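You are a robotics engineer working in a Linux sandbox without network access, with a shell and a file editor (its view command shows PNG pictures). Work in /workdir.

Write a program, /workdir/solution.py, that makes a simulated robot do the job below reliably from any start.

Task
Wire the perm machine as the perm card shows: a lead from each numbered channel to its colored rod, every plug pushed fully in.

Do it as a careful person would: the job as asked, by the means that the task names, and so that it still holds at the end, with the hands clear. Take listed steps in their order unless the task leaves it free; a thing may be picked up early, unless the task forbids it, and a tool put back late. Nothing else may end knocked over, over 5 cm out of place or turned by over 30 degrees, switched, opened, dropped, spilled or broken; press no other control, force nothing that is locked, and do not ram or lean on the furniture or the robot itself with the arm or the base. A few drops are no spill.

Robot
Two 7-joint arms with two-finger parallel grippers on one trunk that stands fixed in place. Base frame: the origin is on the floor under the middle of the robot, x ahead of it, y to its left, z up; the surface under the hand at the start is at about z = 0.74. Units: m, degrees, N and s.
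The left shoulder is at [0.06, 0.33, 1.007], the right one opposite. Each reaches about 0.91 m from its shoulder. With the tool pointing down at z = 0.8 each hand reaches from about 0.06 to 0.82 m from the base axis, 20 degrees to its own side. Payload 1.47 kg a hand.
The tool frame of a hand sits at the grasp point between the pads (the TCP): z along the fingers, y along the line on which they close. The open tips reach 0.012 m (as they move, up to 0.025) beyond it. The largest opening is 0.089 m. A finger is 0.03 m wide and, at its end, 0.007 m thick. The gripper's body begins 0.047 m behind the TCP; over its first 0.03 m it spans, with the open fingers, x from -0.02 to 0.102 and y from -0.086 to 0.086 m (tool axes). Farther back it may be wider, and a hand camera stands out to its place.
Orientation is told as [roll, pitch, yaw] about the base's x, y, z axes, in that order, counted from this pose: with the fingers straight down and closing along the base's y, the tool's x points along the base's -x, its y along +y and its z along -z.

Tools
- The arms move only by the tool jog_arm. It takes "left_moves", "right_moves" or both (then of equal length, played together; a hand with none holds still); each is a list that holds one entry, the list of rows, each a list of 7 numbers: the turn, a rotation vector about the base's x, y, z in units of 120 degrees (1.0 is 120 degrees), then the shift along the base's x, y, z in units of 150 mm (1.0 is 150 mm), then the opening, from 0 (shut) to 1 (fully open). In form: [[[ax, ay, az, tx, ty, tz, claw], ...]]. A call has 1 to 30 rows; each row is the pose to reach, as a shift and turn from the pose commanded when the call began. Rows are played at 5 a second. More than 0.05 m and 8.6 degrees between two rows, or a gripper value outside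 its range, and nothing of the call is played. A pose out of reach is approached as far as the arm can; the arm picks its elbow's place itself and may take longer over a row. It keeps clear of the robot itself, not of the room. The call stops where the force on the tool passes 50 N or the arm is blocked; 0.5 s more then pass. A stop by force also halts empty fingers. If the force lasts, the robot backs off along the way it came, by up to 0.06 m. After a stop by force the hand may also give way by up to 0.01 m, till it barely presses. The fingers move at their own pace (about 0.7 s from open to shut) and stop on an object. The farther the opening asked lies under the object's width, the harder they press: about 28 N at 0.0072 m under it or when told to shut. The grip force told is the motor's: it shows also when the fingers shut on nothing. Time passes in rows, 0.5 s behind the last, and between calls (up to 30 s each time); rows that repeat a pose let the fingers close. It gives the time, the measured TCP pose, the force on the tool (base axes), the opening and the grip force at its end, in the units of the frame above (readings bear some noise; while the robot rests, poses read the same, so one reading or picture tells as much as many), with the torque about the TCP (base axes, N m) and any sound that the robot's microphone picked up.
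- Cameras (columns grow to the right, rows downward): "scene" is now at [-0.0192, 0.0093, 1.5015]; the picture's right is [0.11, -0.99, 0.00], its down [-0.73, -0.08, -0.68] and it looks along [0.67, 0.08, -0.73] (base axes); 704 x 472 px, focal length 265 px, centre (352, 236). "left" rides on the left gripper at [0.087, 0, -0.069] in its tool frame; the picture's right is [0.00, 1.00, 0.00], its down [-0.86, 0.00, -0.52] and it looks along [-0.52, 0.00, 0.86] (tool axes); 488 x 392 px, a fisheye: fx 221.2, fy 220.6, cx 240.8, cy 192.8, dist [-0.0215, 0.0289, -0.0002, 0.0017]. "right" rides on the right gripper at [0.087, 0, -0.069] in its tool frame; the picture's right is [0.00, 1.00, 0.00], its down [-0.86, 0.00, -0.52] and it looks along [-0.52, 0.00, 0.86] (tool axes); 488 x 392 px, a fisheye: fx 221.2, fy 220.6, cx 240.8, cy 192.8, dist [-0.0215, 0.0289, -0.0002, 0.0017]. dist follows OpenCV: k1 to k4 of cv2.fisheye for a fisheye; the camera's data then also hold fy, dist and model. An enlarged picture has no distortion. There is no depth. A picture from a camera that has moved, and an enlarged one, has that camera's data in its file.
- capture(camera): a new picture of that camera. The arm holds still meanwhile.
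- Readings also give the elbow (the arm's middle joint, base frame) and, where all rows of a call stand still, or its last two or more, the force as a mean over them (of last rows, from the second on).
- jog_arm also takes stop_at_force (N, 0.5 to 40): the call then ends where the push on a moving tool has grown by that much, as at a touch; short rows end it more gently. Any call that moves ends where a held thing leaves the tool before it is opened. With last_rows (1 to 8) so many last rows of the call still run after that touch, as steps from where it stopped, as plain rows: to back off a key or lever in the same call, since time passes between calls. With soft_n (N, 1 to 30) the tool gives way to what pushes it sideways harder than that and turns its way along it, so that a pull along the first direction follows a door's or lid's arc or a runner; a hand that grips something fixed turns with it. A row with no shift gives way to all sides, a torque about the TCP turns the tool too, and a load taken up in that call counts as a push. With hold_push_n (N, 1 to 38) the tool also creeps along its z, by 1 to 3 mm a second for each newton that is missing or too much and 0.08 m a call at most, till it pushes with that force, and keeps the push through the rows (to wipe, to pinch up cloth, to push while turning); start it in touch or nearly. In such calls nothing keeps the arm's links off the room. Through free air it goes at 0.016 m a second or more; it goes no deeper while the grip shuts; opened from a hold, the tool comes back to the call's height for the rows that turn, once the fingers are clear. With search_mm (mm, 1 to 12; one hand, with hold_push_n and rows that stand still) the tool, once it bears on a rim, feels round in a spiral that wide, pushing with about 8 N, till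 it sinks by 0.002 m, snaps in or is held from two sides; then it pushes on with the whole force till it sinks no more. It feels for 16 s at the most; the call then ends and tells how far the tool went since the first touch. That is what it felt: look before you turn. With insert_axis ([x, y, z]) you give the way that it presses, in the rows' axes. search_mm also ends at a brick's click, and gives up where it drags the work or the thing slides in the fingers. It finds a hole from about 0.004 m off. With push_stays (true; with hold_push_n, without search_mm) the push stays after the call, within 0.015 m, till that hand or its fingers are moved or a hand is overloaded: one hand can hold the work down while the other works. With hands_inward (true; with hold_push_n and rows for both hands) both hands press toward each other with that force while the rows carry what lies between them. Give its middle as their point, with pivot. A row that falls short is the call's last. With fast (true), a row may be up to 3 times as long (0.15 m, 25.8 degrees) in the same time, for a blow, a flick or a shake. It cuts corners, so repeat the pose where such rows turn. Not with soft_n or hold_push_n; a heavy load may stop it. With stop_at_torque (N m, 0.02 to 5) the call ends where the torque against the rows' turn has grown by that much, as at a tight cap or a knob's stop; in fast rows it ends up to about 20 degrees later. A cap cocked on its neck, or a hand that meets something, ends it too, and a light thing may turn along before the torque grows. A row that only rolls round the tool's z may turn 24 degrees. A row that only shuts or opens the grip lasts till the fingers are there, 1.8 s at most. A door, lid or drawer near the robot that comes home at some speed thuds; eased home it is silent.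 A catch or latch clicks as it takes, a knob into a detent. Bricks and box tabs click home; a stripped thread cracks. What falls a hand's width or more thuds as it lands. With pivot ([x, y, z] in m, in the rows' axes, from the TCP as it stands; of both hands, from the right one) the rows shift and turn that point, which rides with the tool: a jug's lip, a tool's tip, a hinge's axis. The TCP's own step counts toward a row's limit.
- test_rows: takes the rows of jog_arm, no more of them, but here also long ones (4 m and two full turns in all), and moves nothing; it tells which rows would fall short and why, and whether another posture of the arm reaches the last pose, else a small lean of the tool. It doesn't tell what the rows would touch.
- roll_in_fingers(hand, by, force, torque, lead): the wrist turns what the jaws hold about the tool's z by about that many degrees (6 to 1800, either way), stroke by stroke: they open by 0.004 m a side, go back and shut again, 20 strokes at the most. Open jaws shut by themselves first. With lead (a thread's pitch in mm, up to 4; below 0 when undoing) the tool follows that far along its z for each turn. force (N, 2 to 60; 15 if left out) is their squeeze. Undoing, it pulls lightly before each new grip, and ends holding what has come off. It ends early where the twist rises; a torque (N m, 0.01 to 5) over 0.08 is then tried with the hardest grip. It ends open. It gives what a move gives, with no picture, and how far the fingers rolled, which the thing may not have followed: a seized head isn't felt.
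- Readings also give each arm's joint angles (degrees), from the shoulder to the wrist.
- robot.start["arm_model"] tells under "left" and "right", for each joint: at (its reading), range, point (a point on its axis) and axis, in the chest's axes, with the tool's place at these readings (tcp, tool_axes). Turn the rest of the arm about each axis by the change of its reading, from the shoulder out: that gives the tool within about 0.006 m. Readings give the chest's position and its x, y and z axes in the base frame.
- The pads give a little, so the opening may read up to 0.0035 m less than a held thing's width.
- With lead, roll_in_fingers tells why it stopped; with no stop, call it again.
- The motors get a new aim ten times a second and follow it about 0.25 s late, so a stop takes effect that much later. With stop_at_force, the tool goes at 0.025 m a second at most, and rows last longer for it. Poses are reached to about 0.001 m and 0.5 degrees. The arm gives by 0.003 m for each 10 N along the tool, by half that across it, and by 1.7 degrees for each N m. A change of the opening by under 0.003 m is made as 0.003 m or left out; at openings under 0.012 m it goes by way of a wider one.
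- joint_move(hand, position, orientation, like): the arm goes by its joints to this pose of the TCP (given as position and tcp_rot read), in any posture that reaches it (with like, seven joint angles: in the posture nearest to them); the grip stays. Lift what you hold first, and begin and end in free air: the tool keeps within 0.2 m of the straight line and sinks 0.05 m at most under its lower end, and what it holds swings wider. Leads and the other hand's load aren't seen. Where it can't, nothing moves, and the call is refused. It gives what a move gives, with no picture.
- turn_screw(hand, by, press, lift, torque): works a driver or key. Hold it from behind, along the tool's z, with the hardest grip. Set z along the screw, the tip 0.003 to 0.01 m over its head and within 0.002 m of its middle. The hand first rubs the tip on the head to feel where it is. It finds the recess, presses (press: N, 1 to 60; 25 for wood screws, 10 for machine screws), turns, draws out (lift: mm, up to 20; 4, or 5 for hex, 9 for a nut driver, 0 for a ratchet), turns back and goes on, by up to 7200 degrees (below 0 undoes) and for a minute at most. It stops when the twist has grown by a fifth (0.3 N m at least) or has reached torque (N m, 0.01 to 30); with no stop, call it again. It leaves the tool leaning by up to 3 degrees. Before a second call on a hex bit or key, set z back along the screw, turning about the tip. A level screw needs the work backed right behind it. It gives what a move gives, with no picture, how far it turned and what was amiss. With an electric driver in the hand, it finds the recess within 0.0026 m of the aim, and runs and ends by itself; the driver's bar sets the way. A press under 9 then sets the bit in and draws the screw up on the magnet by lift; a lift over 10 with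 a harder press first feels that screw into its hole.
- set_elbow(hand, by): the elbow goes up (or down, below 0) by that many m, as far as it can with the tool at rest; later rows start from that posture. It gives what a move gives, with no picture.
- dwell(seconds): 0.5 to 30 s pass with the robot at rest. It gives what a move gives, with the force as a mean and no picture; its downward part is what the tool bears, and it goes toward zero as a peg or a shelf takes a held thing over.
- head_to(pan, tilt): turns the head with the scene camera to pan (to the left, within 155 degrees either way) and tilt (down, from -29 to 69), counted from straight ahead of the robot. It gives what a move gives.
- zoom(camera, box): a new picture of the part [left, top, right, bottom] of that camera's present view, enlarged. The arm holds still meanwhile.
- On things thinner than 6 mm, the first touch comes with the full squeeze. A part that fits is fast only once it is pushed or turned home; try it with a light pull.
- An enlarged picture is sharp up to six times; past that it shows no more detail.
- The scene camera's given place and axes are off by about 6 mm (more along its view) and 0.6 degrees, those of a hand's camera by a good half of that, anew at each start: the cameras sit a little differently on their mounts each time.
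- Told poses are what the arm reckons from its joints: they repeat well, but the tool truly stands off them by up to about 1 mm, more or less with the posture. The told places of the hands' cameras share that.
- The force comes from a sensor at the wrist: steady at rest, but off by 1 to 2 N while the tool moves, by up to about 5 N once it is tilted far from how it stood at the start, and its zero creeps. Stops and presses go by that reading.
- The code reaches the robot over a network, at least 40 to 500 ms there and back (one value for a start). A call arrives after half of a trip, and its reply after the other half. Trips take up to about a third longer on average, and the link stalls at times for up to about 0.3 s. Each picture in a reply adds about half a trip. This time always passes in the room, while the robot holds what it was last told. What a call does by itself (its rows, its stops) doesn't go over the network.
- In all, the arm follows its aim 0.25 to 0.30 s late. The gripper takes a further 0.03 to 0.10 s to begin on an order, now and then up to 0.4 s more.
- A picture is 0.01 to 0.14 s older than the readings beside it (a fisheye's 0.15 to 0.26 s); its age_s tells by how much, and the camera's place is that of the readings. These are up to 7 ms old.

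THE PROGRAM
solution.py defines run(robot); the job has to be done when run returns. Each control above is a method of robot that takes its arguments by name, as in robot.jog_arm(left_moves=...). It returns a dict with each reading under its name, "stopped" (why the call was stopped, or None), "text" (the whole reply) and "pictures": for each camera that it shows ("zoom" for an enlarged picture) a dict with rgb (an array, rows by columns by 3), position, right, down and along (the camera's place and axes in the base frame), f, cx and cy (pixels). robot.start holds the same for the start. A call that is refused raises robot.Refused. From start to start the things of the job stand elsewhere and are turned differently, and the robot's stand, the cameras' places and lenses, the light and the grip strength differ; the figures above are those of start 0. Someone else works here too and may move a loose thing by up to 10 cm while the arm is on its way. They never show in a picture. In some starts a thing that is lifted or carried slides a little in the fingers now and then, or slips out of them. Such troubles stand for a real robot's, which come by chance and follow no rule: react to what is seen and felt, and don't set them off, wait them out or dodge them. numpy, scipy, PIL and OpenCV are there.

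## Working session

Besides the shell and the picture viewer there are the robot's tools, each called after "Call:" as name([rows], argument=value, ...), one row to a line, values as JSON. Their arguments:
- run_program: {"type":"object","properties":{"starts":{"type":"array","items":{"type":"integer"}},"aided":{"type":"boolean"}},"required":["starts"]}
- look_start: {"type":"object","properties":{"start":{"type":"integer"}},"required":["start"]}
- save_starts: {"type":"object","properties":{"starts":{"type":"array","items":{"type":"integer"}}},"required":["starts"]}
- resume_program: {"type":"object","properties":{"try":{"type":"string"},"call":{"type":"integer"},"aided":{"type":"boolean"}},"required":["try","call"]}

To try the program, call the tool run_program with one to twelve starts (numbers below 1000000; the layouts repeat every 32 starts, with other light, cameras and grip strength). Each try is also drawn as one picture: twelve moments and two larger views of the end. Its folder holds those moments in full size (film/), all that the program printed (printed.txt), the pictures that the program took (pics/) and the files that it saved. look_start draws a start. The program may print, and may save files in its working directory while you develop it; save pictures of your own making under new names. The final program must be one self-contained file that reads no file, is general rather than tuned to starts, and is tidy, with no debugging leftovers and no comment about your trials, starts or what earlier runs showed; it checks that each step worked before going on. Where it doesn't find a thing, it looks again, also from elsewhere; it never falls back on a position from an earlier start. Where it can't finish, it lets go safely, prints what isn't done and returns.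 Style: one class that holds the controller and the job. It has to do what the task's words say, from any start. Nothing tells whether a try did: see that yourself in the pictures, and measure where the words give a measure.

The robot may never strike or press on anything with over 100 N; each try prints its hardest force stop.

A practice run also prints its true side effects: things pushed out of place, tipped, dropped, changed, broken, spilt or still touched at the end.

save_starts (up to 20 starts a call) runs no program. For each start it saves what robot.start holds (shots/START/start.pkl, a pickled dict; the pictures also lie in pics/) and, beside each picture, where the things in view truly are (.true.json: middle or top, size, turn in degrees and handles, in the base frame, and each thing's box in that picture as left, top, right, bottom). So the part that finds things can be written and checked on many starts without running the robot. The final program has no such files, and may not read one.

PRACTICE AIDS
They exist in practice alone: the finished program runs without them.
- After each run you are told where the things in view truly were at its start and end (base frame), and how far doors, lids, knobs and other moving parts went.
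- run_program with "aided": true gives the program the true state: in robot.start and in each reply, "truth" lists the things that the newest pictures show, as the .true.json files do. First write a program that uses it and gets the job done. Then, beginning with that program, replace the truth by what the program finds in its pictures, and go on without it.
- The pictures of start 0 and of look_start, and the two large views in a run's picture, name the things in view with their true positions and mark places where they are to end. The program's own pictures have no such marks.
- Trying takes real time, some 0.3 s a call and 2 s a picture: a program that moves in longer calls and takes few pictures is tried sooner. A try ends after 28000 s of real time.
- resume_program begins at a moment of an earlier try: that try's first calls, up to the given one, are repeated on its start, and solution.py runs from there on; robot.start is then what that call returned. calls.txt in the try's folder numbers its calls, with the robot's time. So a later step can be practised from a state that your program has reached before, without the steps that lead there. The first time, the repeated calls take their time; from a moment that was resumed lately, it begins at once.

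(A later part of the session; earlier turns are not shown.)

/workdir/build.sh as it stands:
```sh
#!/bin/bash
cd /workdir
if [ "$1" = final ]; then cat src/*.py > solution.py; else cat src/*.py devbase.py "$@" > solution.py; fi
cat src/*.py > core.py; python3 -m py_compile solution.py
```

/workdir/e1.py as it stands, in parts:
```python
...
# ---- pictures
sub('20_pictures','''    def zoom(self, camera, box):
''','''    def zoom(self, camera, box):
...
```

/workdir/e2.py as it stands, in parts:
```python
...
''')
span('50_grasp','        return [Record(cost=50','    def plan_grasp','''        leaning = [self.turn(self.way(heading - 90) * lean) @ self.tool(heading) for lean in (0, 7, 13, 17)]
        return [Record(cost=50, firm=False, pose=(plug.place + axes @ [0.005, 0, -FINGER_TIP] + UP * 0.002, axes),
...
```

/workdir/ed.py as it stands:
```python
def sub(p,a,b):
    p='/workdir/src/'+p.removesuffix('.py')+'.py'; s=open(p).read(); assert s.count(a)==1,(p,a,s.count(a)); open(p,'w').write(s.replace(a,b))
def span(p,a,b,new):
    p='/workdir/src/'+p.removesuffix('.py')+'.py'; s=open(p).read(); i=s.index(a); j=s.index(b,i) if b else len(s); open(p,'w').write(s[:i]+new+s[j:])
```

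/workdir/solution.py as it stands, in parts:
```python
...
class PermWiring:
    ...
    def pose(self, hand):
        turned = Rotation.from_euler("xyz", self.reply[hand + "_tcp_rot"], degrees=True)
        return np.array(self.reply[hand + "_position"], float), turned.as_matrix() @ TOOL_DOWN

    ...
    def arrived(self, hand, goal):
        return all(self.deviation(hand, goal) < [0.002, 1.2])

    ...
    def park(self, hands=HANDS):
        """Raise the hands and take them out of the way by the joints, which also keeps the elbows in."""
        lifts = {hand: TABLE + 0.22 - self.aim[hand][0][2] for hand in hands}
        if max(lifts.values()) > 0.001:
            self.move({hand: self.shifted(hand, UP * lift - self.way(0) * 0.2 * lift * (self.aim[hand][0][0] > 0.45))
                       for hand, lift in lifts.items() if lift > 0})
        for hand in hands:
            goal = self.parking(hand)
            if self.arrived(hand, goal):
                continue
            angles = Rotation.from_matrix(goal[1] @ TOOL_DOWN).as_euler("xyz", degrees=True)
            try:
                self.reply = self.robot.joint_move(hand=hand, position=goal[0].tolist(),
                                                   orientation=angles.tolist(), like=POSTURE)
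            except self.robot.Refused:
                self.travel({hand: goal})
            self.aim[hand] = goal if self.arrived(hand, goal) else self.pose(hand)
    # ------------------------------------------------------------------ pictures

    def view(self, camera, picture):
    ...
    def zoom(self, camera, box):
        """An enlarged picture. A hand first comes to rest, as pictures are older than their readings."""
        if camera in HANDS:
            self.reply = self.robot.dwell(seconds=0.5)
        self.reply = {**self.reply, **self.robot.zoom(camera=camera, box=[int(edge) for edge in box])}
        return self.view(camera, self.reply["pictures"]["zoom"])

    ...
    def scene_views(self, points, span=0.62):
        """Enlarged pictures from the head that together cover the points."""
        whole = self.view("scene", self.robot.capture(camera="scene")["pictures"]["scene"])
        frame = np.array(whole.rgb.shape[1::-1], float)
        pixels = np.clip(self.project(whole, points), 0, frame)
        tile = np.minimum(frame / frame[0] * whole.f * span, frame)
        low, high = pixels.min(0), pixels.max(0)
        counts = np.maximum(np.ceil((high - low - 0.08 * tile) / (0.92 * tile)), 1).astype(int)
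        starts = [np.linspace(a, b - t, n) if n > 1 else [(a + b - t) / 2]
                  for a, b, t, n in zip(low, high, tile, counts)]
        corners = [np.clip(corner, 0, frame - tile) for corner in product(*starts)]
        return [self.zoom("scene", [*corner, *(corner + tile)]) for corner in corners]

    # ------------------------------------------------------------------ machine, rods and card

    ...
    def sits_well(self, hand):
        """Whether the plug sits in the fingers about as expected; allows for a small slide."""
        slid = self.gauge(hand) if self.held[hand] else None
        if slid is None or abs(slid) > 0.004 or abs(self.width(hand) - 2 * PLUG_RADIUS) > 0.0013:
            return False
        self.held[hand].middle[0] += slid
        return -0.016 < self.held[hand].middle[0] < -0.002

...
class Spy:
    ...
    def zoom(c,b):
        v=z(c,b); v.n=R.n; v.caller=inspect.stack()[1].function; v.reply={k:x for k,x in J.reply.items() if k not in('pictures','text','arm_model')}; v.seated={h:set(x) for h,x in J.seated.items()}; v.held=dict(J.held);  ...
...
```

```bash
cd /workdir && grep -h -A1 "   push " runs/028_start{3,12}/log.txt | grep -v "^--" | sed 's/\[-\?[0-9.]*, .*\]$//' | cut -c1-190 | grep -v "^[0-9].*standing" | head -70; sed -n '/^547/,/^642/p' runs/028_start12/log.txt | cut -c1-170 | head -40
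```

```text
   push left -1.3/-0 1.0/-0 2.4/2 3.7/4 4.9/7 5.7/11 7.9/12 10.5/12S 10.6/19 off [-0.3 -0.5] w 0.0136 
128-137 t195.7 push_in_grip [left [(0.5265,0.0252,0.7987) R]] -> home
   push right -1.3/-0 0.7/1 1.9/2 3.3/5 5.2/9 6.8/11 8.9/11S 9.6/16 9.6/22 off [-1.   0.1] w 0.0133 
146-155 t213.9 push_in_grip [right [(0.5266,-0.2538,0.7984) R]] -> home
   push left -1.0/0 0.8/0 1.9/3 2.9/7 4.0/8 5.0/14 5.4/19 6.3/23 10.2/19S 10.5/27 off [-0.2 -0.1] w 0.0136 
268-278 t394.3 push_in_grip [left [(0.5260,0.1048,0.8020) R]] -> home
   push right -0.8/0 0.8/1 2.3/2 3.3/5 5.0/9 6.5/10 9.3/11S 9.4/17 off [-0.5 -0.1] w 0.0133 
287-295 t411.4 push_in_grip [right [(0.5265,-0.1744,0.7985) R]] -> home
   push left -0.6/0 0.5/2 2.4/4 3.9/7 5.0/12 8.2/9S 9.3/16 9.4/19 off [ 0.2 -0.1] w 0.0136 
343-351 t483.9 push_in_grip [left [(0.5271,0.1446,0.7985) R]] -> home
   push right -1.4/-0 0.8/2 2.6/1 3.7/5 5.1/9 5.6/9 8.2/12 9.8/12S 9.9/17 off [-0.6 -0.8] w 0.0136 
360-369 t502.2 push_in_grip [right [(0.5257,-0.2945,0.8023) R]] -> home
   push left -1.6/-0 0.3/0 1.6/2 3.2/5 4.4/8 6.4/11 8.3/10S 9.3/14 9.4/21 off [-0.4  0. ] w 0.0136 
417-426 t576.7 push_in_grip [left [(0.5262,-0.0149,0.7985) R]] -> home
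   push right -0.9/0 0.9/0 2.4/2 4.1/5 5.2/8 7.6/10 9.5/10S 10.1/18 10.1/22 off [-0.5  0. ] w 0.0133 
435-444 t595.3 push_in_grip [right [(0.5263,-0.3346,0.7985) R]] -> home
   push left -1.1/0 0.8/1 2.1/3 3.2/6 4.7/10 6.5/11 9.0/12S 9.4/16 9.5/25 off [ 0.1 -0.1] w 0.0136 
492-501 t670.1 push_in_grip [left [(0.5264,0.1845,0.7986) R]] -> home
   push right -1.6/0 0.5/1 1.5/3 2.8/6 4.0/10 5.1/13 6.9/13 9.2/14S 9.5/21 off [0.5 0. ] w 0.0136 
510-519 t688.9 push_in_grip [right [(0.5271,-0.1353,0.7985) R]] -> home
   push left -1.2/0 0.5/1 1.4/2 2.6/6 3.5/8 4.3/14 5.2/18 5.7/21 9.5/20S 9.6/25 off [-0.1 -0.3] w 0.0136 
567-577 t763.6 push_in_grip [left [(0.5265,0.0648,0.7985) R]] -> home
   push right -0.5/0 1.1/2 2.5/6 3.7/8 4.7/14 5.6/18 9.9/17S 10.0/24 off [-0.7 -0.1] w 0.0136 
586-594 t781.7 push_in_grip [right [(0.5263,-0.3745,0.7984) R]] -> home
   push left -0.5/0 0.6/2 1.9/5 3.5/10 4.3/12 4.8/13 8.9/13S 8.9/19 off [ 0.1 -0.2] w 0.0136 
642-650 t856.7 push_in_grip [left [(0.5270,0.2244,0.7984) R]] -> home
   push right -1.9/-0 0.2/-0 1.5/2 2.9/5 4.3/9 5.2/13 5.6/16 9.4/14S 10.1/20 10.1/25 off [ 0.5 -0.3] w 0.0136 
659-669 t875.9 push_in_grip [right [(0.5263,-0.2152,0.8014) R]] -> home
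   push left -2.0/0 0.1/0 2.7/0 3.9/3 5.3/5 6.5/9 7.4/12 8.4/15 12.1/15S off [-0.2 -0.2] w 0.014 
156-165 t225.1 push_in_grip [left [(0.5754,0.2248,0.8015) R]] -> snapped
   push right -1.2/0 0.3/1 1.7/3 3.3/6 4.2/11 4.6/13 5.7/16 9.1/15S 9.8/18 9.9/27 off [-0.1 -0.7] w 0.0136 
177-187 t247.1 push_in_grip [right [(0.5753,-0.0550,0.7985) R]] -> home
   push left -1.1/-0 0.8/0 1.9/3 3.5/6 4.7/11 5.2/15 6.1/17 9.5/17S 10.4/24 10.5/29 off [0.3 0.6] w 0.0136 
305-315 t432.4 push_in_grip [left [(0.5765,0.3047,0.7985) R]] -> home
   push right -1.4/0 -0.1/0 0.9/2 2.8/5 4.8/9 5.4/12 8.5/10S off [-0. -1.] w 0.0136 
324-331 t447.2 push_in_grip [right [(0.5786,0.0248,0.7985) R]] -> snapped
   push left -0.8/0 0.9/0 2.9/1 4.2/2 6.1/5 7.6/8 10.2/9 11.7/10S 11.8/18 off [0.1 0. ] w 0.0148 
409-418 t567.6 push_in_grip [left [(0.5753,0.3449,0.7985) R]] -> home
   push right -1.2/0 1.1/-0 3.1/-0 4.6/2 6.5/5 7.0/9 7.5/13 8.0/18 8.5/22 9.0/26 10.1/28 13.7/27 off [ 0.2 -0.2] w 0.0148 
427-439 t586.7 push_in_grip [right [(0.5731,-0.0950,0.8013) R]] -> started
   push right -9.1/5 -9.2/8 -7.8/11S -7.4/17 -7.5/22 off [ 0.3 -0.3] w 0.006 
441-450 t598.2 push_from_behind [right 4] -> None
   push left -0.5/-0 1.5/1 2.3/3 3.6/6 4.8/9 6.0/14 9.0/15S 10.2/18 10.1/25 off [-0.3  0.7] w 0.0136 
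581-590 t790.7 push_in_grip [left [(0.5766,0.1849,0.7985) R]] -> home
   push right -0.6/0 1.5/0 3.5/0 5.7/4 7.0/3 8.6/8 8.9/14 9.3/17 9.8/22 10.1/28 10.3/31 11.4/31 11.7/33 off [-0.5 -0.5] w 0.0132 
599-612 t811.0 push_in_grip [right [(0.5713,-0.1347,0.7987) R]] -> started
   push right -9.2/5 -9.3/11 -9.1/14 -8.9/21 -8.6/24 -6.2/28 -5.6/32 -3.6/34S -2.8/34 -1.6/34 -1.1/34 off [-0.3 -1.8] w 0.0076 
614-629 t827.5 push_from_behind [right 5] -> None
   push left -1.3/0 1.0/1 2.1/2 3.3/5 4.7/10 5.7/14 6.3/16 10.1/16S 10.2/23 off [0.2 0.2] w 0.0132 
717-726 t960.2 push_in_grip [left [(0.5767,0.3848,0.7985) R]] -> home
   push right -1.0/-0 0.7/-0 1.7/2 3.0/6 4.8/9 5.3/12 5.6/15 9.8/11S 9.8/18 off [ 0.4 -0.9] w 0.0136 
735-744 t976.5 push_in_grip [right [(0.5764,0.0645,0.7987) R]] -> home
   push left -1.1/0 0.3/0 2.0/2 3.6/8 4.5/8 5.1/13 8.6/12S 10.1/15 10.2/23 off [-0.2  0.7] w 0.0136 
834-843 t1108.5 push_in_grip [left [(0.5763,0.2650,0.7985) R]] -> home
   push right -1.3/-0 0.4/-0 1.9/2 3.5/4 5.2/7 6.8/10 9.3/10S 9.9/15 9.9/20 off [-0.1 -0.9] w 0.0136 
852-861 t1124.7 push_in_grip [right [(0.5751,-0.1748,0.7987) R]] -> home
   push left -1.5/0 0.4/0 2.0/1 3.7/3 4.8/6 7.2/9 9.8/9S 10.1/12 10.1/21 off [0.1 0.3] w 0.0132 
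909-918 t1196.6 push_in_grip [left [(0.5762,0.4250,0.7985) R]] -> home
   push right -1.3/0 0.8/-0 2.0/2 3.3/5 5.0/9 5.6/11 8.3/11 10.4/14S 10.4/22 off [ 0.7 -0.8] w 0.0136 
927-936 t1213.2 push_in_grip [right [(0.5753,-0.0154,0.7986) R]] -> home
547-550 t742.1 look_at [right {place=(0.3980,-0.1874,0.7470) score=0.8221 heading=-89.35}] -> [img {place=(0.3981,-0.1882,0.7470) score=0.8801 heading=-87.34}]
550-550 t742.1 plan_grasp  -> {cost=0 firm=True opening=0.021 turn=0}
551-552 t747.6 touch_down [right [(0.3976,-0.1777,0.7655) R]] -> -0.0007
554-556 t751.2 gauge [right] -> -0.0036 w 0.0132
547-556 t751.2 take [right {place=(0.3980,-0.1874,0.7470) score=0.8221 heading=-89.35}] -> True w 0.0132
556-559 t755.5 look_at [left {place=(0.4733,0.3888,0.7470) score=0.765 heading=97.04}] -> [img {place=(0.4755,0.3895,0.7470) score=0.8319 heading=100.7}]
559-559 t755.5 plan_grasp  -> {cost=0 firm=True opening=0.021 turn=0}
560-561 t760.8 touch_down [left [(0.4775,0.3792,0.7655) R]] -> 0.0006
563-565 t764.4 gauge [left] -> 0.001 w 0.0136
556-565 t764.4 take [left {place=(0.4733,0.3888,0.7470) score=0.765 heading=97.04}] -> True w 0.0136
   force 573 ['tug', 'wire'] {'left': [0.2, -3.9, 0.3], 'right': [-0.2, 3.6, 0.0]}
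565-574 t774.7 tug [[left right]] -> True
575-577 t779.1 gauge [right] -> 0.0006 w 0.0136
578-580 t781.6 gauge [left] -> 0.0002 w 0.0136
   ** 588 ['heard: snap']
   push left -0.5/-0 1.5/1 2.3/3 3.6/6 4.8/9 6.0/14 9.0/15S 10.2/18 10.1/25 off [-0.3  0.7] w 0.0136 [-1.7, 28.4, 18.7, 110.0, -13.4, 43.3, -155.3]
581-590 t790.7 push_in_grip [left [(0.5766,0.1849,0.7985) R]] -> home
592-595 t796.1 standing_out [left 6] -> -0.001
577-595 t796.1 plug_in [left 6] -> None
596-598 t798.7 gauge [right] -> -1.076e-16 w 0.0132
   push right -0.6/0 1.5/0 3.5/0 5.7/4 7.0/3 8.6/8 8.9/14 9.3/17 9.8/22 10.1/28 10.3/31 11.4/31 11.7/33 off [-0.5 -0.5] w 0.0132 [-6.0, 32.9, 29.6, 106.4, -21.9, 46.1, -1
599-612 t811.0 push_in_grip [right [(0.5713,-0.1347,0.7987) R]] -> started
   ** 624 ['heard: snap']
   push right -9.2/5 -9.3/11 -9.1/14 -8.9/21 -8.6/24 -6.2/28 -5.6/32 -3.6/34S -2.8/34 -1.6/34 -1.1/34 off [-0.3 -1.8] w 0.0076 [-7.1, 30.4, 30.6, 110.5, -21.5, 44.8, -144
614-629 t827.5 push_from_behind [right 5] -> None
629-632 t829.9 standing_out [right 5] -> -0.0008
595-632 t829.9 plug_in [right 5] -> None
547-632 t829.9 wire [{plugs={{place=(0.4733,0.3888,0.7470) score=0.765 heading=97.04} {place=(0.3980,-0.1874,0.7470) score=0.8221 heading=-89.35}} doubt=13.31} {6 5}] -> 
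== 642 t835.0 survey 6 0.578 [9, 13, 8] {'left': {2, 3, 5, 6}, 'right': {1, 3, 4, 5}}
642-645 t846.7 look_at [right {place=(0.4037,-0.1239,0.7470) score=0.8528 heading=-70.14}] -> [img {place=(0.4043,-0.1246,0.7470) score=0.9074 heading=-71.73}]
```

```bash
cd /workdir && python3 - <<'E'
from ed import *
sub('50_grasp','abs(slid) > 0.004','abs(slid) > 0.0025')
sub('10_motion','''            self.aim[hand] = goal if self.arrived(hand, goal) else self.pose(hand)
''','''            self.aim[hand] = goal if self.arrived(hand, goal) else self.pose(hand)

''')
sub('20_pictures','''        return [self.zoom("scene", [*corner, *(corner + tile)]) for corner in corners]
''','''        return [self.zoom("scene", [*corner, *(corner + tile)]) for corner in corners]

''')
E
./build.sh; grep -n -B2 "# -------" solution.py | head -40
```

```text
72-        self.idle = 0
73-
74:    # ------------------------------------------------------------------ geometry
--
185-        return self.rows[hand].heading + 90 * OUTWARD[hand]
186-
187:    # ------------------------------------------------------------------ motion
--
317-            self.aim[hand] = goal if self.arrived(hand, goal) else self.pose(hand)
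318-
319:    # ------------------------------------------------------------------ pictures
--
405-
406-
407:    # ------------------------------------------------------------------ machine, rods and card
--
607-        self.rod_of = rod_of
608-
609:    # ------------------------------------------------------------------ leads on the table
--
831-        return leads
832-
833:    # ------------------------------------------------------------------ taking and laying down plugs
--
1019-        self.move({hand: self.shifted(hand, -self.aim[hand][1][:, 2] * 0.05)}, step=0.015)
1020-
1021:    # ------------------------------------------------------------------ plugging in
--
1184-        self.confirm(hand, k)
1185-
1186:    # ------------------------------------------------------------------ the job
--
1384-    PermWiring(robot).run()
1385-
1386:# ---------------- development only
```

Call:
run_program(starts=[1,2,4,5,6,7])

```text
start 1: the program ran to its end; ended at 1123 s after 754 calls; force stops 0; side effects: none; picture: runs/029_start1/film.png
truly, at the start (base frame, m): perm lead middle [0.333, 0.107, 0.742]; perm lead plug middle [0.354, 0.411, 0.747], turned 149.0 degrees; perm lead plug middle [0.315, -0.199, 0.747], turned 9.0 degrees; perm lead middle [0.355, 0.198, 0.743]; perm lead plug middle [0.393, 0.505, 0.747], turned 155.0 degrees; perm lead plug middle [0.308, -0.107, 0.747], turned 10.0 degrees; perm lead middle [0.415, 0.08, 0.742]; perm lead plug middle [0.426, 0.391, 0.747], turned 160.0 degrees; perm lead plug middle [0.406, -0.23, 0.747], turned 17.0 degrees; perm lead middle [0.559, 0.207, 0.742]; perm lead plug middle [0.55, 0.517, 0.747], turned 162.0 degrees; perm lead plug middle [0.582, -0.103, 0.747], turned 168.0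 degrees; perm lead middle [0.459, 0.085, 0.743]; perm lead plug middle [0.478, 0.393, 0.747], turned -101.0 degrees; perm lead plug middle [0.46, -0.225, 0.747], turned 160.0 degrees; perm lead middle [0.483, 0.179, 0.743]
truly, at the end (base frame, m): perm lead middle [0.478, 0.205, 0.761]; perm lead plug middle [0.596, 0.425, 0.78], turned 79.0 degrees; perm lead plug middle [0.596, -0.015, 0.78], turned 78.0 degrees; perm lead middle [0.481, 0.045, 0.761]; perm lead plug middle [0.596, 0.265, 0.78], turned 82.0 degrees; perm lead plug middle [0.596, -0.175, 0.78], turned 90.0 degrees; perm lead middle [0.456, 0.223, 0.754]; perm lead plug middle [0.596, 0.385, 0.78], turned 59.0 degrees; perm lead plug middle [0.596, 0.065, 0.78], turned 122.0 degrees; perm lead middle [0.483, 0.147, 0.758]; perm lead plug middle [0.596, 0.225, 0.78], turned 35.0 degrees; perm lead plug middle [0.596, -0.055, 0.78], turned 93.0 degrees; perm lead middle [0.453, 0.027, 0.754]; perm lead plug middle [0.596, 0.185, 0.78], turned 88.0 degrees; perm lead plug middle [0.596, -0.135, 0.78], turned 114.0 degrees; perm lead middle [0.481, 0.121, 0.753]

start 2: the program ran to its end; ended at 784 s after 617 calls; force stops 0; side effects: none; picture: runs/029_start2/film.png
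truly, at the start (base frame, m): perm lead middle [0.379, 0.018, 0.742]; perm lead plug middle [0.397, 0.328, 0.747], turned 19.0 degrees; perm lead plug middle [0.361, -0.292, 0.747], turned 16.0 degrees; perm lead middle [0.544, -0.065, 0.743]; perm lead plug middle [0.531, 0.242, 0.747], turned -96.0 degrees; perm lead plug middle [0.547, -0.375, 0.747], turned 16.0 degrees; perm lead middle [0.463, -0.045, 0.742]; perm lead plug middle [0.473, 0.265, 0.747], turned 160.0 degrees; perm lead plug middle [0.455, -0.356, 0.747], turned 17.0 degrees; perm lead middle [0.628, 0.093, 0.742]; perm lead plug middle [0.641, 0.403, 0.747], turned 158.0 degrees; perm lead plug middle [0.616, -0.218, 0.747], turned 94.0 degrees; perm lead middle [0.532, 0.122, 0.742]; perm lead plug middle [0.557, 0.43, 0.747], turned 17.0 degrees; perm lead plug middle [0.499, -0.186, 0.747], turned 164.0 degrees; perm lead middle [0.533, 0.107, 0.744]
truly, at the end (base frame, m): perm lead middle [0.528, 0.103, 0.762]; perm lead plug middle [0.646, 0.325, 0.78], turned 68.0 degrees; perm lead plug middle [0.646, -0.115, 0.78], turned 108.0 degrees; perm lead middle [0.546, 0.042, 0.754]; perm lead plug middle [0.646, 0.245, 0.78], turned -43.0 degrees; perm lead plug middle [0.646, -0.195, 0.78], turned 157.0 degrees; perm lead middle [0.53, -0.042, 0.759]; perm lead plug middle [0.646, 0.165, 0.78], turned 87.0 degrees; perm lead plug middle [0.646, -0.275, 0.78], turned -92.0 degrees; perm lead middle [0.513, -0.008, 0.755]; perm lead plug middle [0.646, 0.125, 0.78], turned 87.0 degrees; perm lead plug middle [0.646, -0.155, 0.78], turned 91.0 degrees; perm lead middle [0.537, -0.023, 0.759]; perm lead plug middle [0.646, 0.085, 0.78], turned -86.0 degrees; perm lead plug middle [0.646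, -0.235, 0.78], turned 149.0 degrees; perm lead middle [0.51, 0.023, 0.758]

start 4: the program ran to its end; ended at 2924 s after 1950 calls; force stops 0; side effects: none; picture: runs/029_start4/film.png
truly, at the start (base frame, m): perm lead middle [0.39, 0.119, 0.742]; perm lead plug middle [0.406, 0.427, 0.747], turned 159.0 degrees; perm lead plug middle [0.356, -0.186, 0.747], turned 161.0 degrees; perm lead middle [0.44, 0.102, 0.742]; perm lead plug middle [0.44, 0.413, 0.747], turned 161.0 degrees; perm lead plug middle [0.44, -0.209, 0.747], turned 18.0 degrees; perm lead middle [0.352, 0.203, 0.743]; perm lead plug middle [0.38, 0.51, 0.747], turned 151.0 degrees; perm lead plug middle [0.391, -0.101, 0.747], turned -83.0 degrees; perm lead middle [0.618, 0.148, 0.742]; perm lead plug middle [0.598, 0.458, 0.747], turned 164.0 degrees; perm lead plug middle [0.638, -0.162, 0.747], turned 106.0 degrees; perm lead middle [0.639, 0.068, 0.742]; perm lead plug middle [0.624, 0.378, 0.747], turned 41.0 degrees; perm lead plug middle [0.653, -0.242, 0.747], turned 163.0 degrees; perm lead middle [0.533, 0.14, 0.742]
truly, at the end (base frame, m): perm lead middle [0.535, -0.003, 0.763]; perm lead plug middle [0.646, 0.215, 0.78], turned -57.0 degrees; perm lead plug middle [0.646, -0.225, 0.78], turned -146.0 degrees; perm lead middle [0.507, 0.166, 0.755]; perm lead plug middle [0.646, 0.335, 0.78], turned 61.0 degrees; perm lead plug middle [0.645, 0.015, 0.78], turned 143.0 degrees; perm lead middle [0.504, -0.018, 0.756]; perm lead plug middle [0.646, 0.135, 0.78], turned 39.0 degrees; perm lead plug middle [0.646, -0.185, 0.78], turned -159.0 degrees; perm lead middle [0.507, 0.011, 0.754]; perm lead plug middle [0.646, 0.175, 0.78], turned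 -11.0 degrees; perm lead plug middle [0.646, -0.105, 0.78], turned 141.0 degrees; perm lead middle [0.533, 0.161, 0.758]; perm lead plug middle [0.646, 0.375, 0.78], turned 91.0 degrees; perm lead plug middle [0.645, -0.065, 0.781], turned 17.0 degrees; perm lead middle [0.496, 0.117, 0.754]

start 5: the program ran to its end; ended at 1085 s after 737 calls; force stops 0; side effects: none; picture: runs/029_start5/film.png
truly, at the start (base frame, m): perm lead middle [0.306, 0.113, 0.742]; perm lead plug middle [0.293, 0.423, 0.747], turned 25.0 degrees; perm lead plug middle [0.32, -0.197, 0.747], turned 23.0 degrees; perm lead middle [0.355, 0.194, 0.743]; perm lead plug middle [0.355, 0.502, 0.747], turned 158.0 degrees; perm lead plug middle [0.454, -0.082, 0.748], turned 19.0 degrees; perm lead middle [0.397, 0.106, 0.742]; perm lead plug middle [0.416, 0.416, 0.747], turned 158.0 degrees; perm lead plug middle [0.379, -0.204, 0.747], turned 16.0 degrees; perm lead middle [0.432, 0.2, 0.742]; perm lead plug middle [0.426, 0.511, 0.747], turned 161.0 degrees; perm lead plug middle [0.439, -0.111, 0.747], turned 156.0 degrees; perm lead middle [0.566, 0.023, 0.746]; perm lead plug middle [0.578, 0.333, 0.747], turned -179.0 degrees; perm lead plug middle [0.56, -0.286, 0.747], turned 7.0 degrees; perm lead middle [0.515, 0.191, 0.742]
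truly, at the end (base frame, m): perm lead middle [0.479, 0.205, 0.76]; perm lead plug middle [0.596, 0.425, 0.78], turned 19.0 degrees; perm lead plug middle [0.596, -0.015, 0.78], turned 93.0 degrees; perm lead middle [0.458, 0.028, 0.754]; perm lead plug middle [0.596, 0.185, 0.78], turned -63.0 degrees; perm lead plug middle [0.596, -0.135, 0.78], turned -145.0 degrees; perm lead middle [0.481, 0.047, 0.76]; perm lead plug middle [0.596, 0.265, 0.78], turned 71.0 degrees; perm lead plug middle [0.596, -0.175, 0.78], turned 96.0 degrees; perm lead middle [0.455, 0.221, 0.754]; perm lead plug middle [0.596, 0.385, 0.78], turned 67.0 degrees; perm lead plug middle [0.596, 0.065, 0.78], turned 110.0 degrees; perm lead middle [0.461, 0.11, 0.757]; perm lead plug middle [0.596, 0.225, 0.78], turned 89.0 degrees; perm lead plug middle [0.596, -0.055, 0.78], turned 90.0 degrees; perm lead middle [0.482, 0.121, 0.754]

start 6: the program ran to its end; ended at 1398 s after 1146 calls; force stops 1, the hardest at 62 N; side effects: none; picture: runs/029_start6/film.png
truly, at the start (base frame, m): perm lead middle [0.496, -0.092, 0.744]; perm lead plug middle [0.538, 0.21, 0.747], turned 154.0 degrees; perm lead plug middle [0.484, -0.399, 0.747], turned 12.0 degrees; perm lead middle [0.459, 0.046, 0.742]; perm lead plug middle [0.436, 0.355, 0.747], turned 165.0 degrees; perm lead plug middle [0.462, -0.264, 0.747], turned 11.0 degrees; perm lead middle [0.544, -0.018, 0.742]; perm lead plug middle [0.504, 0.276, 0.747], turned 135.0 degrees; perm lead plug middle [0.527, -0.308, 0.747], turned -14.0 degrees; perm lead middle [0.647, 0.191, 0.743]; perm lead plug middle [0.583, 0.493, 0.747], turned 173.0 degrees; perm lead plug middle [0.668, -0.115, 0.747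], turned 8.0 degrees; perm lead middle [0.694, -0.073, 0.742]; perm lead plug middle [0.681, 0.236, 0.747], turned -116.0 degrees; perm lead plug middle [0.693, -0.383, 0.747], turned 164.0 degrees; perm lead middle [0.684, 0.103, 0.744]
truly, at the end (base frame, m): perm lead middle [0.581, 0.101, 0.761]; perm lead plug middle [0.696, 0.325, 0.78], turned 129.0 degrees; perm lead plug middle [0.696, -0.115, 0.78], turned -83.0 degrees; perm lead middle [0.583, -0.056, 0.761]; perm lead plug middle [0.696, 0.165, 0.78], turned -68.0 degrees; perm lead plug middle [0.696, -0.275, 0.78], turned 121.0 degrees; perm lead middle [0.608, 0.177, 0.769]; perm lead plug middle [0.696, 0.285, 0.78], turned -90.0 degrees; perm lead plug middle [0.695, -0.034, 0.78], turned 155.0 degrees; perm lead middle [0.565, -0.062, 0.754]; perm lead plug middle [0.696, 0.085, 0.78], turned 52.0 degrees; perm lead plug middle [0.696, -0.235, 0.78], turned 134.0 degrees; perm lead middle [0.568, 0.025, 0.759]; perm lead plug middle [0.696, 0.125, 0.78], turned 77.0 degrees; perm lead plug middle [0.696, -0.155, 0.78], turned 113.0 degrees; perm lead middle [0.581, 0.021, 0.753]

start 7: the program ran to its end; ended at 912 s after 678 calls; force stops 0; side effects: none; picture: runs/029_start7/film.png
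truly, at the start (base frame, m): perm lead middle [0.298, 0.138, 0.742]; perm lead plug middle [0.308, 0.449, 0.747], turned 20.0 degrees; perm lead plug middle [0.288, -0.172, 0.747], turned 17.0 degrees; perm lead middle [0.34, 0.102, 0.742]; perm lead plug middle [0.34, 0.413, 0.747], turned 161.0 degrees; perm lead plug middle [0.34, -0.209, 0.747], turned 18.0 degrees; perm lead middle [0.364, 0.026, 0.742]; perm lead plug middle [0.376, 0.337, 0.747], turned 159.0 degrees; perm lead plug middle [0.353, -0.284, 0.747], turned 17.0 degrees; perm lead middle [0.492, 0.175, 0.742]; perm lead plug middle [0.474, 0.485, 0.747], turned 164.0 degrees; perm lead plug middle [0.51, -0.135, 0.747], turned 97.0 degrees; perm lead middle [0.43, 0.026, 0.742]; perm lead plug middle [0.422, 0.335, 0.747], turned 32.0 degrees; perm lead plug middle [0.444, -0.283, 0.747], turned 161.0 degrees; perm lead middle [0.431, 0.145, 0.744]
truly, at the end (base frame, m): perm lead middle [0.43, 0.156, 0.758]; perm lead plug middle [0.546, 0.375, 0.78], turned 79.0 degrees; perm lead plug middle [0.546, -0.065, 0.78], turned 90.0 degrees; perm lead middle [0.43, -0.004, 0.76]; perm lead plug middle [0.546, 0.215, 0.78], turned 81.0 degrees; perm lead plug middle [0.546, -0.225, 0.78], turned 114.0 degrees; perm lead middle [0.406, 0.176, 0.754]; perm lead plug middle [0.546, 0.335, 0.78], turned -6.0 degrees; perm lead plug middle [0.546, 0.015, 0.78], turned 109.0 degrees; perm lead middle [0.435, 0.015, 0.755]; perm lead plug middle [0.546, 0.175, 0.78], turned 87.0 degrees; perm lead plug middle [0.546, -0.105, 0.78], turned 103.0 degrees; perm lead middle [0.438, -0.029, 0.752]; perm lead plug middle [0.546, 0.135, 0.78], turned 85.0 degrees; perm lead plug middle [0.546, -0.185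, 0.78], turned 174.0 degrees; perm lead middle [0.426, 0.08, 0.755]
```

```bash
cd /workdir; cat short.sh; for s in 1 2 5 7; do echo "#### $s"; ./short.sh runs/029_start$s 150 | grep -v "   push\|gauge" ; done
```

```text
#!/bin/bash
# short.sh run [width] : the notable lines of a log
grep -v -E 'heard: snap| wire |touch_down|look_at.*img|plug_in .*None|measure_row.*True|PRINT Setback|take .* -> True|tug .*True|push_in_grip.*home|force [0-9]+ \[.tug' $1/log.txt \
| grep -v -E "plan_grasp.*cost=[0-9](\.[0-9]+)? firm=True|gauge .* -> -?(0.00[012][0-9]*|[0-9.]+e-[0-9]+) w 0.013[2-7]|standing_out .* -> (-.*|0.000.*|0.001[0-6]?|[0-9.]+e-[0-9]+)$|push (left|right) .*S.* w 0.013[2-7]" \
| sed -E 's/ w (0.[0-9]+) \[-?[0-9.]+(, -?[0-9.]+){6}\]/ w \1/; s/\[\([0-9.,-]+\) R\]//; s/,0.7470\)/)/g; s/ score=[0-9.]+//g; s/np.float64\(([-0-9.]+)\)/\1/g; s/^(== .*\]) \{.left.*/\1/; s/place=//g; s/heading=//g; s/^[0-9]+-([0-9]+) t[0-9.]+/\1/' | cut -c1-${2:-150}
#### 1
== 51 t67.1 survey 14 0.578 [5, 6, 11, 9, 6, 6, 8]
== 126 t175.2 survey 12 0.578 [7, 14, 11, 6, 6, 7]
== 200 t281.1 survey 10 0.578 [12, 9, 7, 6, 8]
== 273 t384.4 survey 8 0.578 [300, 6, 6, 8]
276 look_at [left {(0.5331,0.3246) -129.3}] SETBACK a plug was not where the head had seen it
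276 take [left {(0.5331,0.3246) -129.3}] SETBACK a plug was not where the head had seen it
== 287 t409.8 survey 8 0.578 [300, 6, 6, 8]
290 look_at [left {(0.5331,0.3246) -129.2}] SETBACK a plug was not where the head had seen it
290 take [left {(0.5331,0.3246) -129.2}] SETBACK a plug was not where the head had seen it
== 301 t435.3 survey 8 0.578 [300, 7, 6, 8]
317 lay_down [right (0.4093,-0.3153,0.7400)] -> (0.4093,-0.3153)
317 drag [{(0.4598,-0.2377) -92.64}] -> None
== 326 t496.3 survey 8 0.578 [12, 8, 13, 7]
344 take [right {(0.4120,-0.3178) -109.6}] -> False w 0.0156
349 lay_down [left] -> (0.3392,0.2047)
356 lay_down [right] -> (0.4493,-0.3253)
== 368 t571.5 survey 8 0.578 [11, 11, 8, 27]
424 push_in_grip [right ] -> missed
434 push_in_grip [right ] -> missed
442 push_in_grip [right ] -> missed
451 push_in_grip [right ] -> missed
468 push_in_grip [right ] -> started
480 push_from_behind [right 5] -> None
== 493 t744.5 survey 6 0.578 [7, 22, 9]
== 568 t853.3 survey 4 0.578 [6, 29]
== 643 t963.6 survey 2 0.578 [9]
PRINT All leads are wired as the card shows.
END {'left': {0, 1, 2, 3, 4, 5, 6}, 'right': {0, 1, 2, 3, 4, 5, 6}} elbow -0.349 j1 -21.6 rows [array([0.6097, 0.4244, 0.6097, 0.1848]), array([ 0.608
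#### 2
== 51 t54.0 survey 14 0.576 [6, 7, 9, 15, 7, 6, 6]
== 128 t156.7 survey 12 0.576 [7, 10, 17, 8, 8, 6]
186 push_in_grip [right ] -> snapped
191 push_from_behind [right 1] -> None
== 204 t257.1 survey 10 0.576 [10, 15, 10, 7, 5]
== 279 t354.7 survey 8 0.576 [15, 14, 8, 6]
== 355 t451.2 survey 6 0.576 [103, 15, 6]
== 430 t548.1 survey 4 0.576 [18, 5]
== 506 t645.3 survey 2 0.576 [7]
PRINT All leads are wired as the card shows.
END {'left': {0, 1, 2, 3, 4, 5, 6}, 'right': {0, 1, 2, 3, 4, 5, 6}} elbow -0.3939 j1 -18.8 rows [array([0.6593, 0.3243, 0.6587, 0.0847]), array([ 0.65
#### 5
== 51 t60.3 survey 14 0.578 [10, 30, 25, 7, 11, 8, 6]
54 plan_grasp  -> {cost=50 firm=False opening=0.038 turn=90}
60 take [left {(0.5776,0.3335) 88.43}] -> False w 0.0281
   !!STOP 61 stopped in row 6 (left hand): the held thing left the tool; the commanded pose is now the measured one
61 go [{}] SETBACK the left hand did not get where it was sent ('(0.4940,0.2363,0.8062)', [-0.1, -1.3, 6.4], [-11.3, 10.8, 23.3, 134.9, -8.1, 34.2, -1
61 lay_down [left] SETBACK the left hand did not get where it was sent
== 72 t97.7 survey 14 0.578 [8, 14, 26, 6, 10, 7, 7]
== 149 t208.8 survey 12 0.578 [7, 8, 109, 9, 7, 7]
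== 223 t315.6 survey 10 0.578 [7, 106, 9, 7, 8]
== 296 t419.4 survey 8 0.578 [106, 9, 7, 8]
299 plan_grasp  -> {cost=28 firm=True opening=0.021 turn=0}
301 take [right {(0.4536,-0.0826) -45.31}] SETBACK the fingers landed on something
== 312 t446.1 survey 8 0.578 [8, 106, 7, 7]
315 plan_grasp  -> {cost=28 firm=True opening=0.021 turn=0}
317 take [right {(0.4528,-0.0825) -42.46}] SETBACK the fingers landed on something
== 328 t473.9 survey 8 0.578 [9, 106, 7, 8]
344 lay_down [left (0.4086,0.5649,0.7400)] -> (0.4086,0.5649)
344 drag [{(0.3540,0.5028) 83.69}] -> None
== 353 t533.7 survey 8 0.578 [18, 107, 8, 9]
358 take [right {(0.4046,0.0335) -110.6}] SETBACK the fingers landed on something
== 369 t563.3 survey 8 0.578 [18, 108, 8, 9]
428 push_in_grip [right ] -> started
   !!STOP 444 stopped in row 1 (right hand): the arm was blocked; the commanded pose is now the measured one
446 push_from_behind [right 5] -> None
== 459 t689.5 survey 6 0.578 [108, 8, 13]
468 take [right {(0.4335,-0.1097) -80.18}] -> False w 0.0136
473 lay_down [right] -> (0.3550,-0.0652)
== 484 t732.2 survey 6 0.578 [10, 7, 24]
== 556 t833.6 survey 4 0.578 [9, 11]
== 629 t934.5 survey 2 0.578 [10]
PRINT All leads are wired as the card shows.
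END {'left': {0, 1, 2, 3, 4, 5, 6}, 'right': {0, 1, 2, 3, 4, 5, 6}} elbow -0.375 j1 -32.9 rows [array([0.6093, 0.4254, 0.6098, 0.1861]), array([ 0.609
#### 7
== 51 t54.7 survey 14 0.576 [6, 5, 7, 10, 12, 6, 7]
== 126 t151.3 survey 12 0.576 [21, 6, 14, 13, 7, 7]
== 201 t249.3 survey 10 0.576 [106, 7, 8, 7, 8]
204 plan_grasp  -> {cost=50 firm=False opening=0.038 turn=90}
   force 209 ['grip', 'take'] {'left': [-0.8, -0.7, 4.5]}
209 take [left {(0.5208,0.3520) 97.72}] SETBACK the fingers did not close on a plug
== 220 t282.6 survey 10 0.576 [300, 7, 7, 6, 7]
223 plan_grasp  -> {cost=50 firm=False opening=0.038 turn=90}
228 take [left {(0.5240,0.3471) 103}] SETBACK the fingers did not close on a plug
== 239 t316.2 survey 10 0.576 [300, 7, 8, 7, 7]
255 lay_down [right (0.3564,-0.3649,0.7400)] -> (0.3564,-0.3649)
255 drag [{(0.5276,-0.2695) -87.69}] -> None
== 264 t374.5 survey 10 0.576 [7, 9, 14, 6, 7]
== 340 t475.3 survey 8 0.576 [10, 9, 12, 7]
== 416 t573.5 survey 6 0.576 [9, 14, 7]
== 491 t672.6 survey 4 0.576 [8, 8]
== 566 t771.3 survey 2 0.576 [9]
PRINT All leads are wired as the card shows.
END {'left': {0, 1, 2, 3, 4, 5, 6}, 'right': {0, 1, 2, 3, 4, 5, 6}} elbow -0.3472 j1 -23.1 rows [array([0.5569, 0.3728, 0.5561, 0.1341]), array([ 0.55
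```

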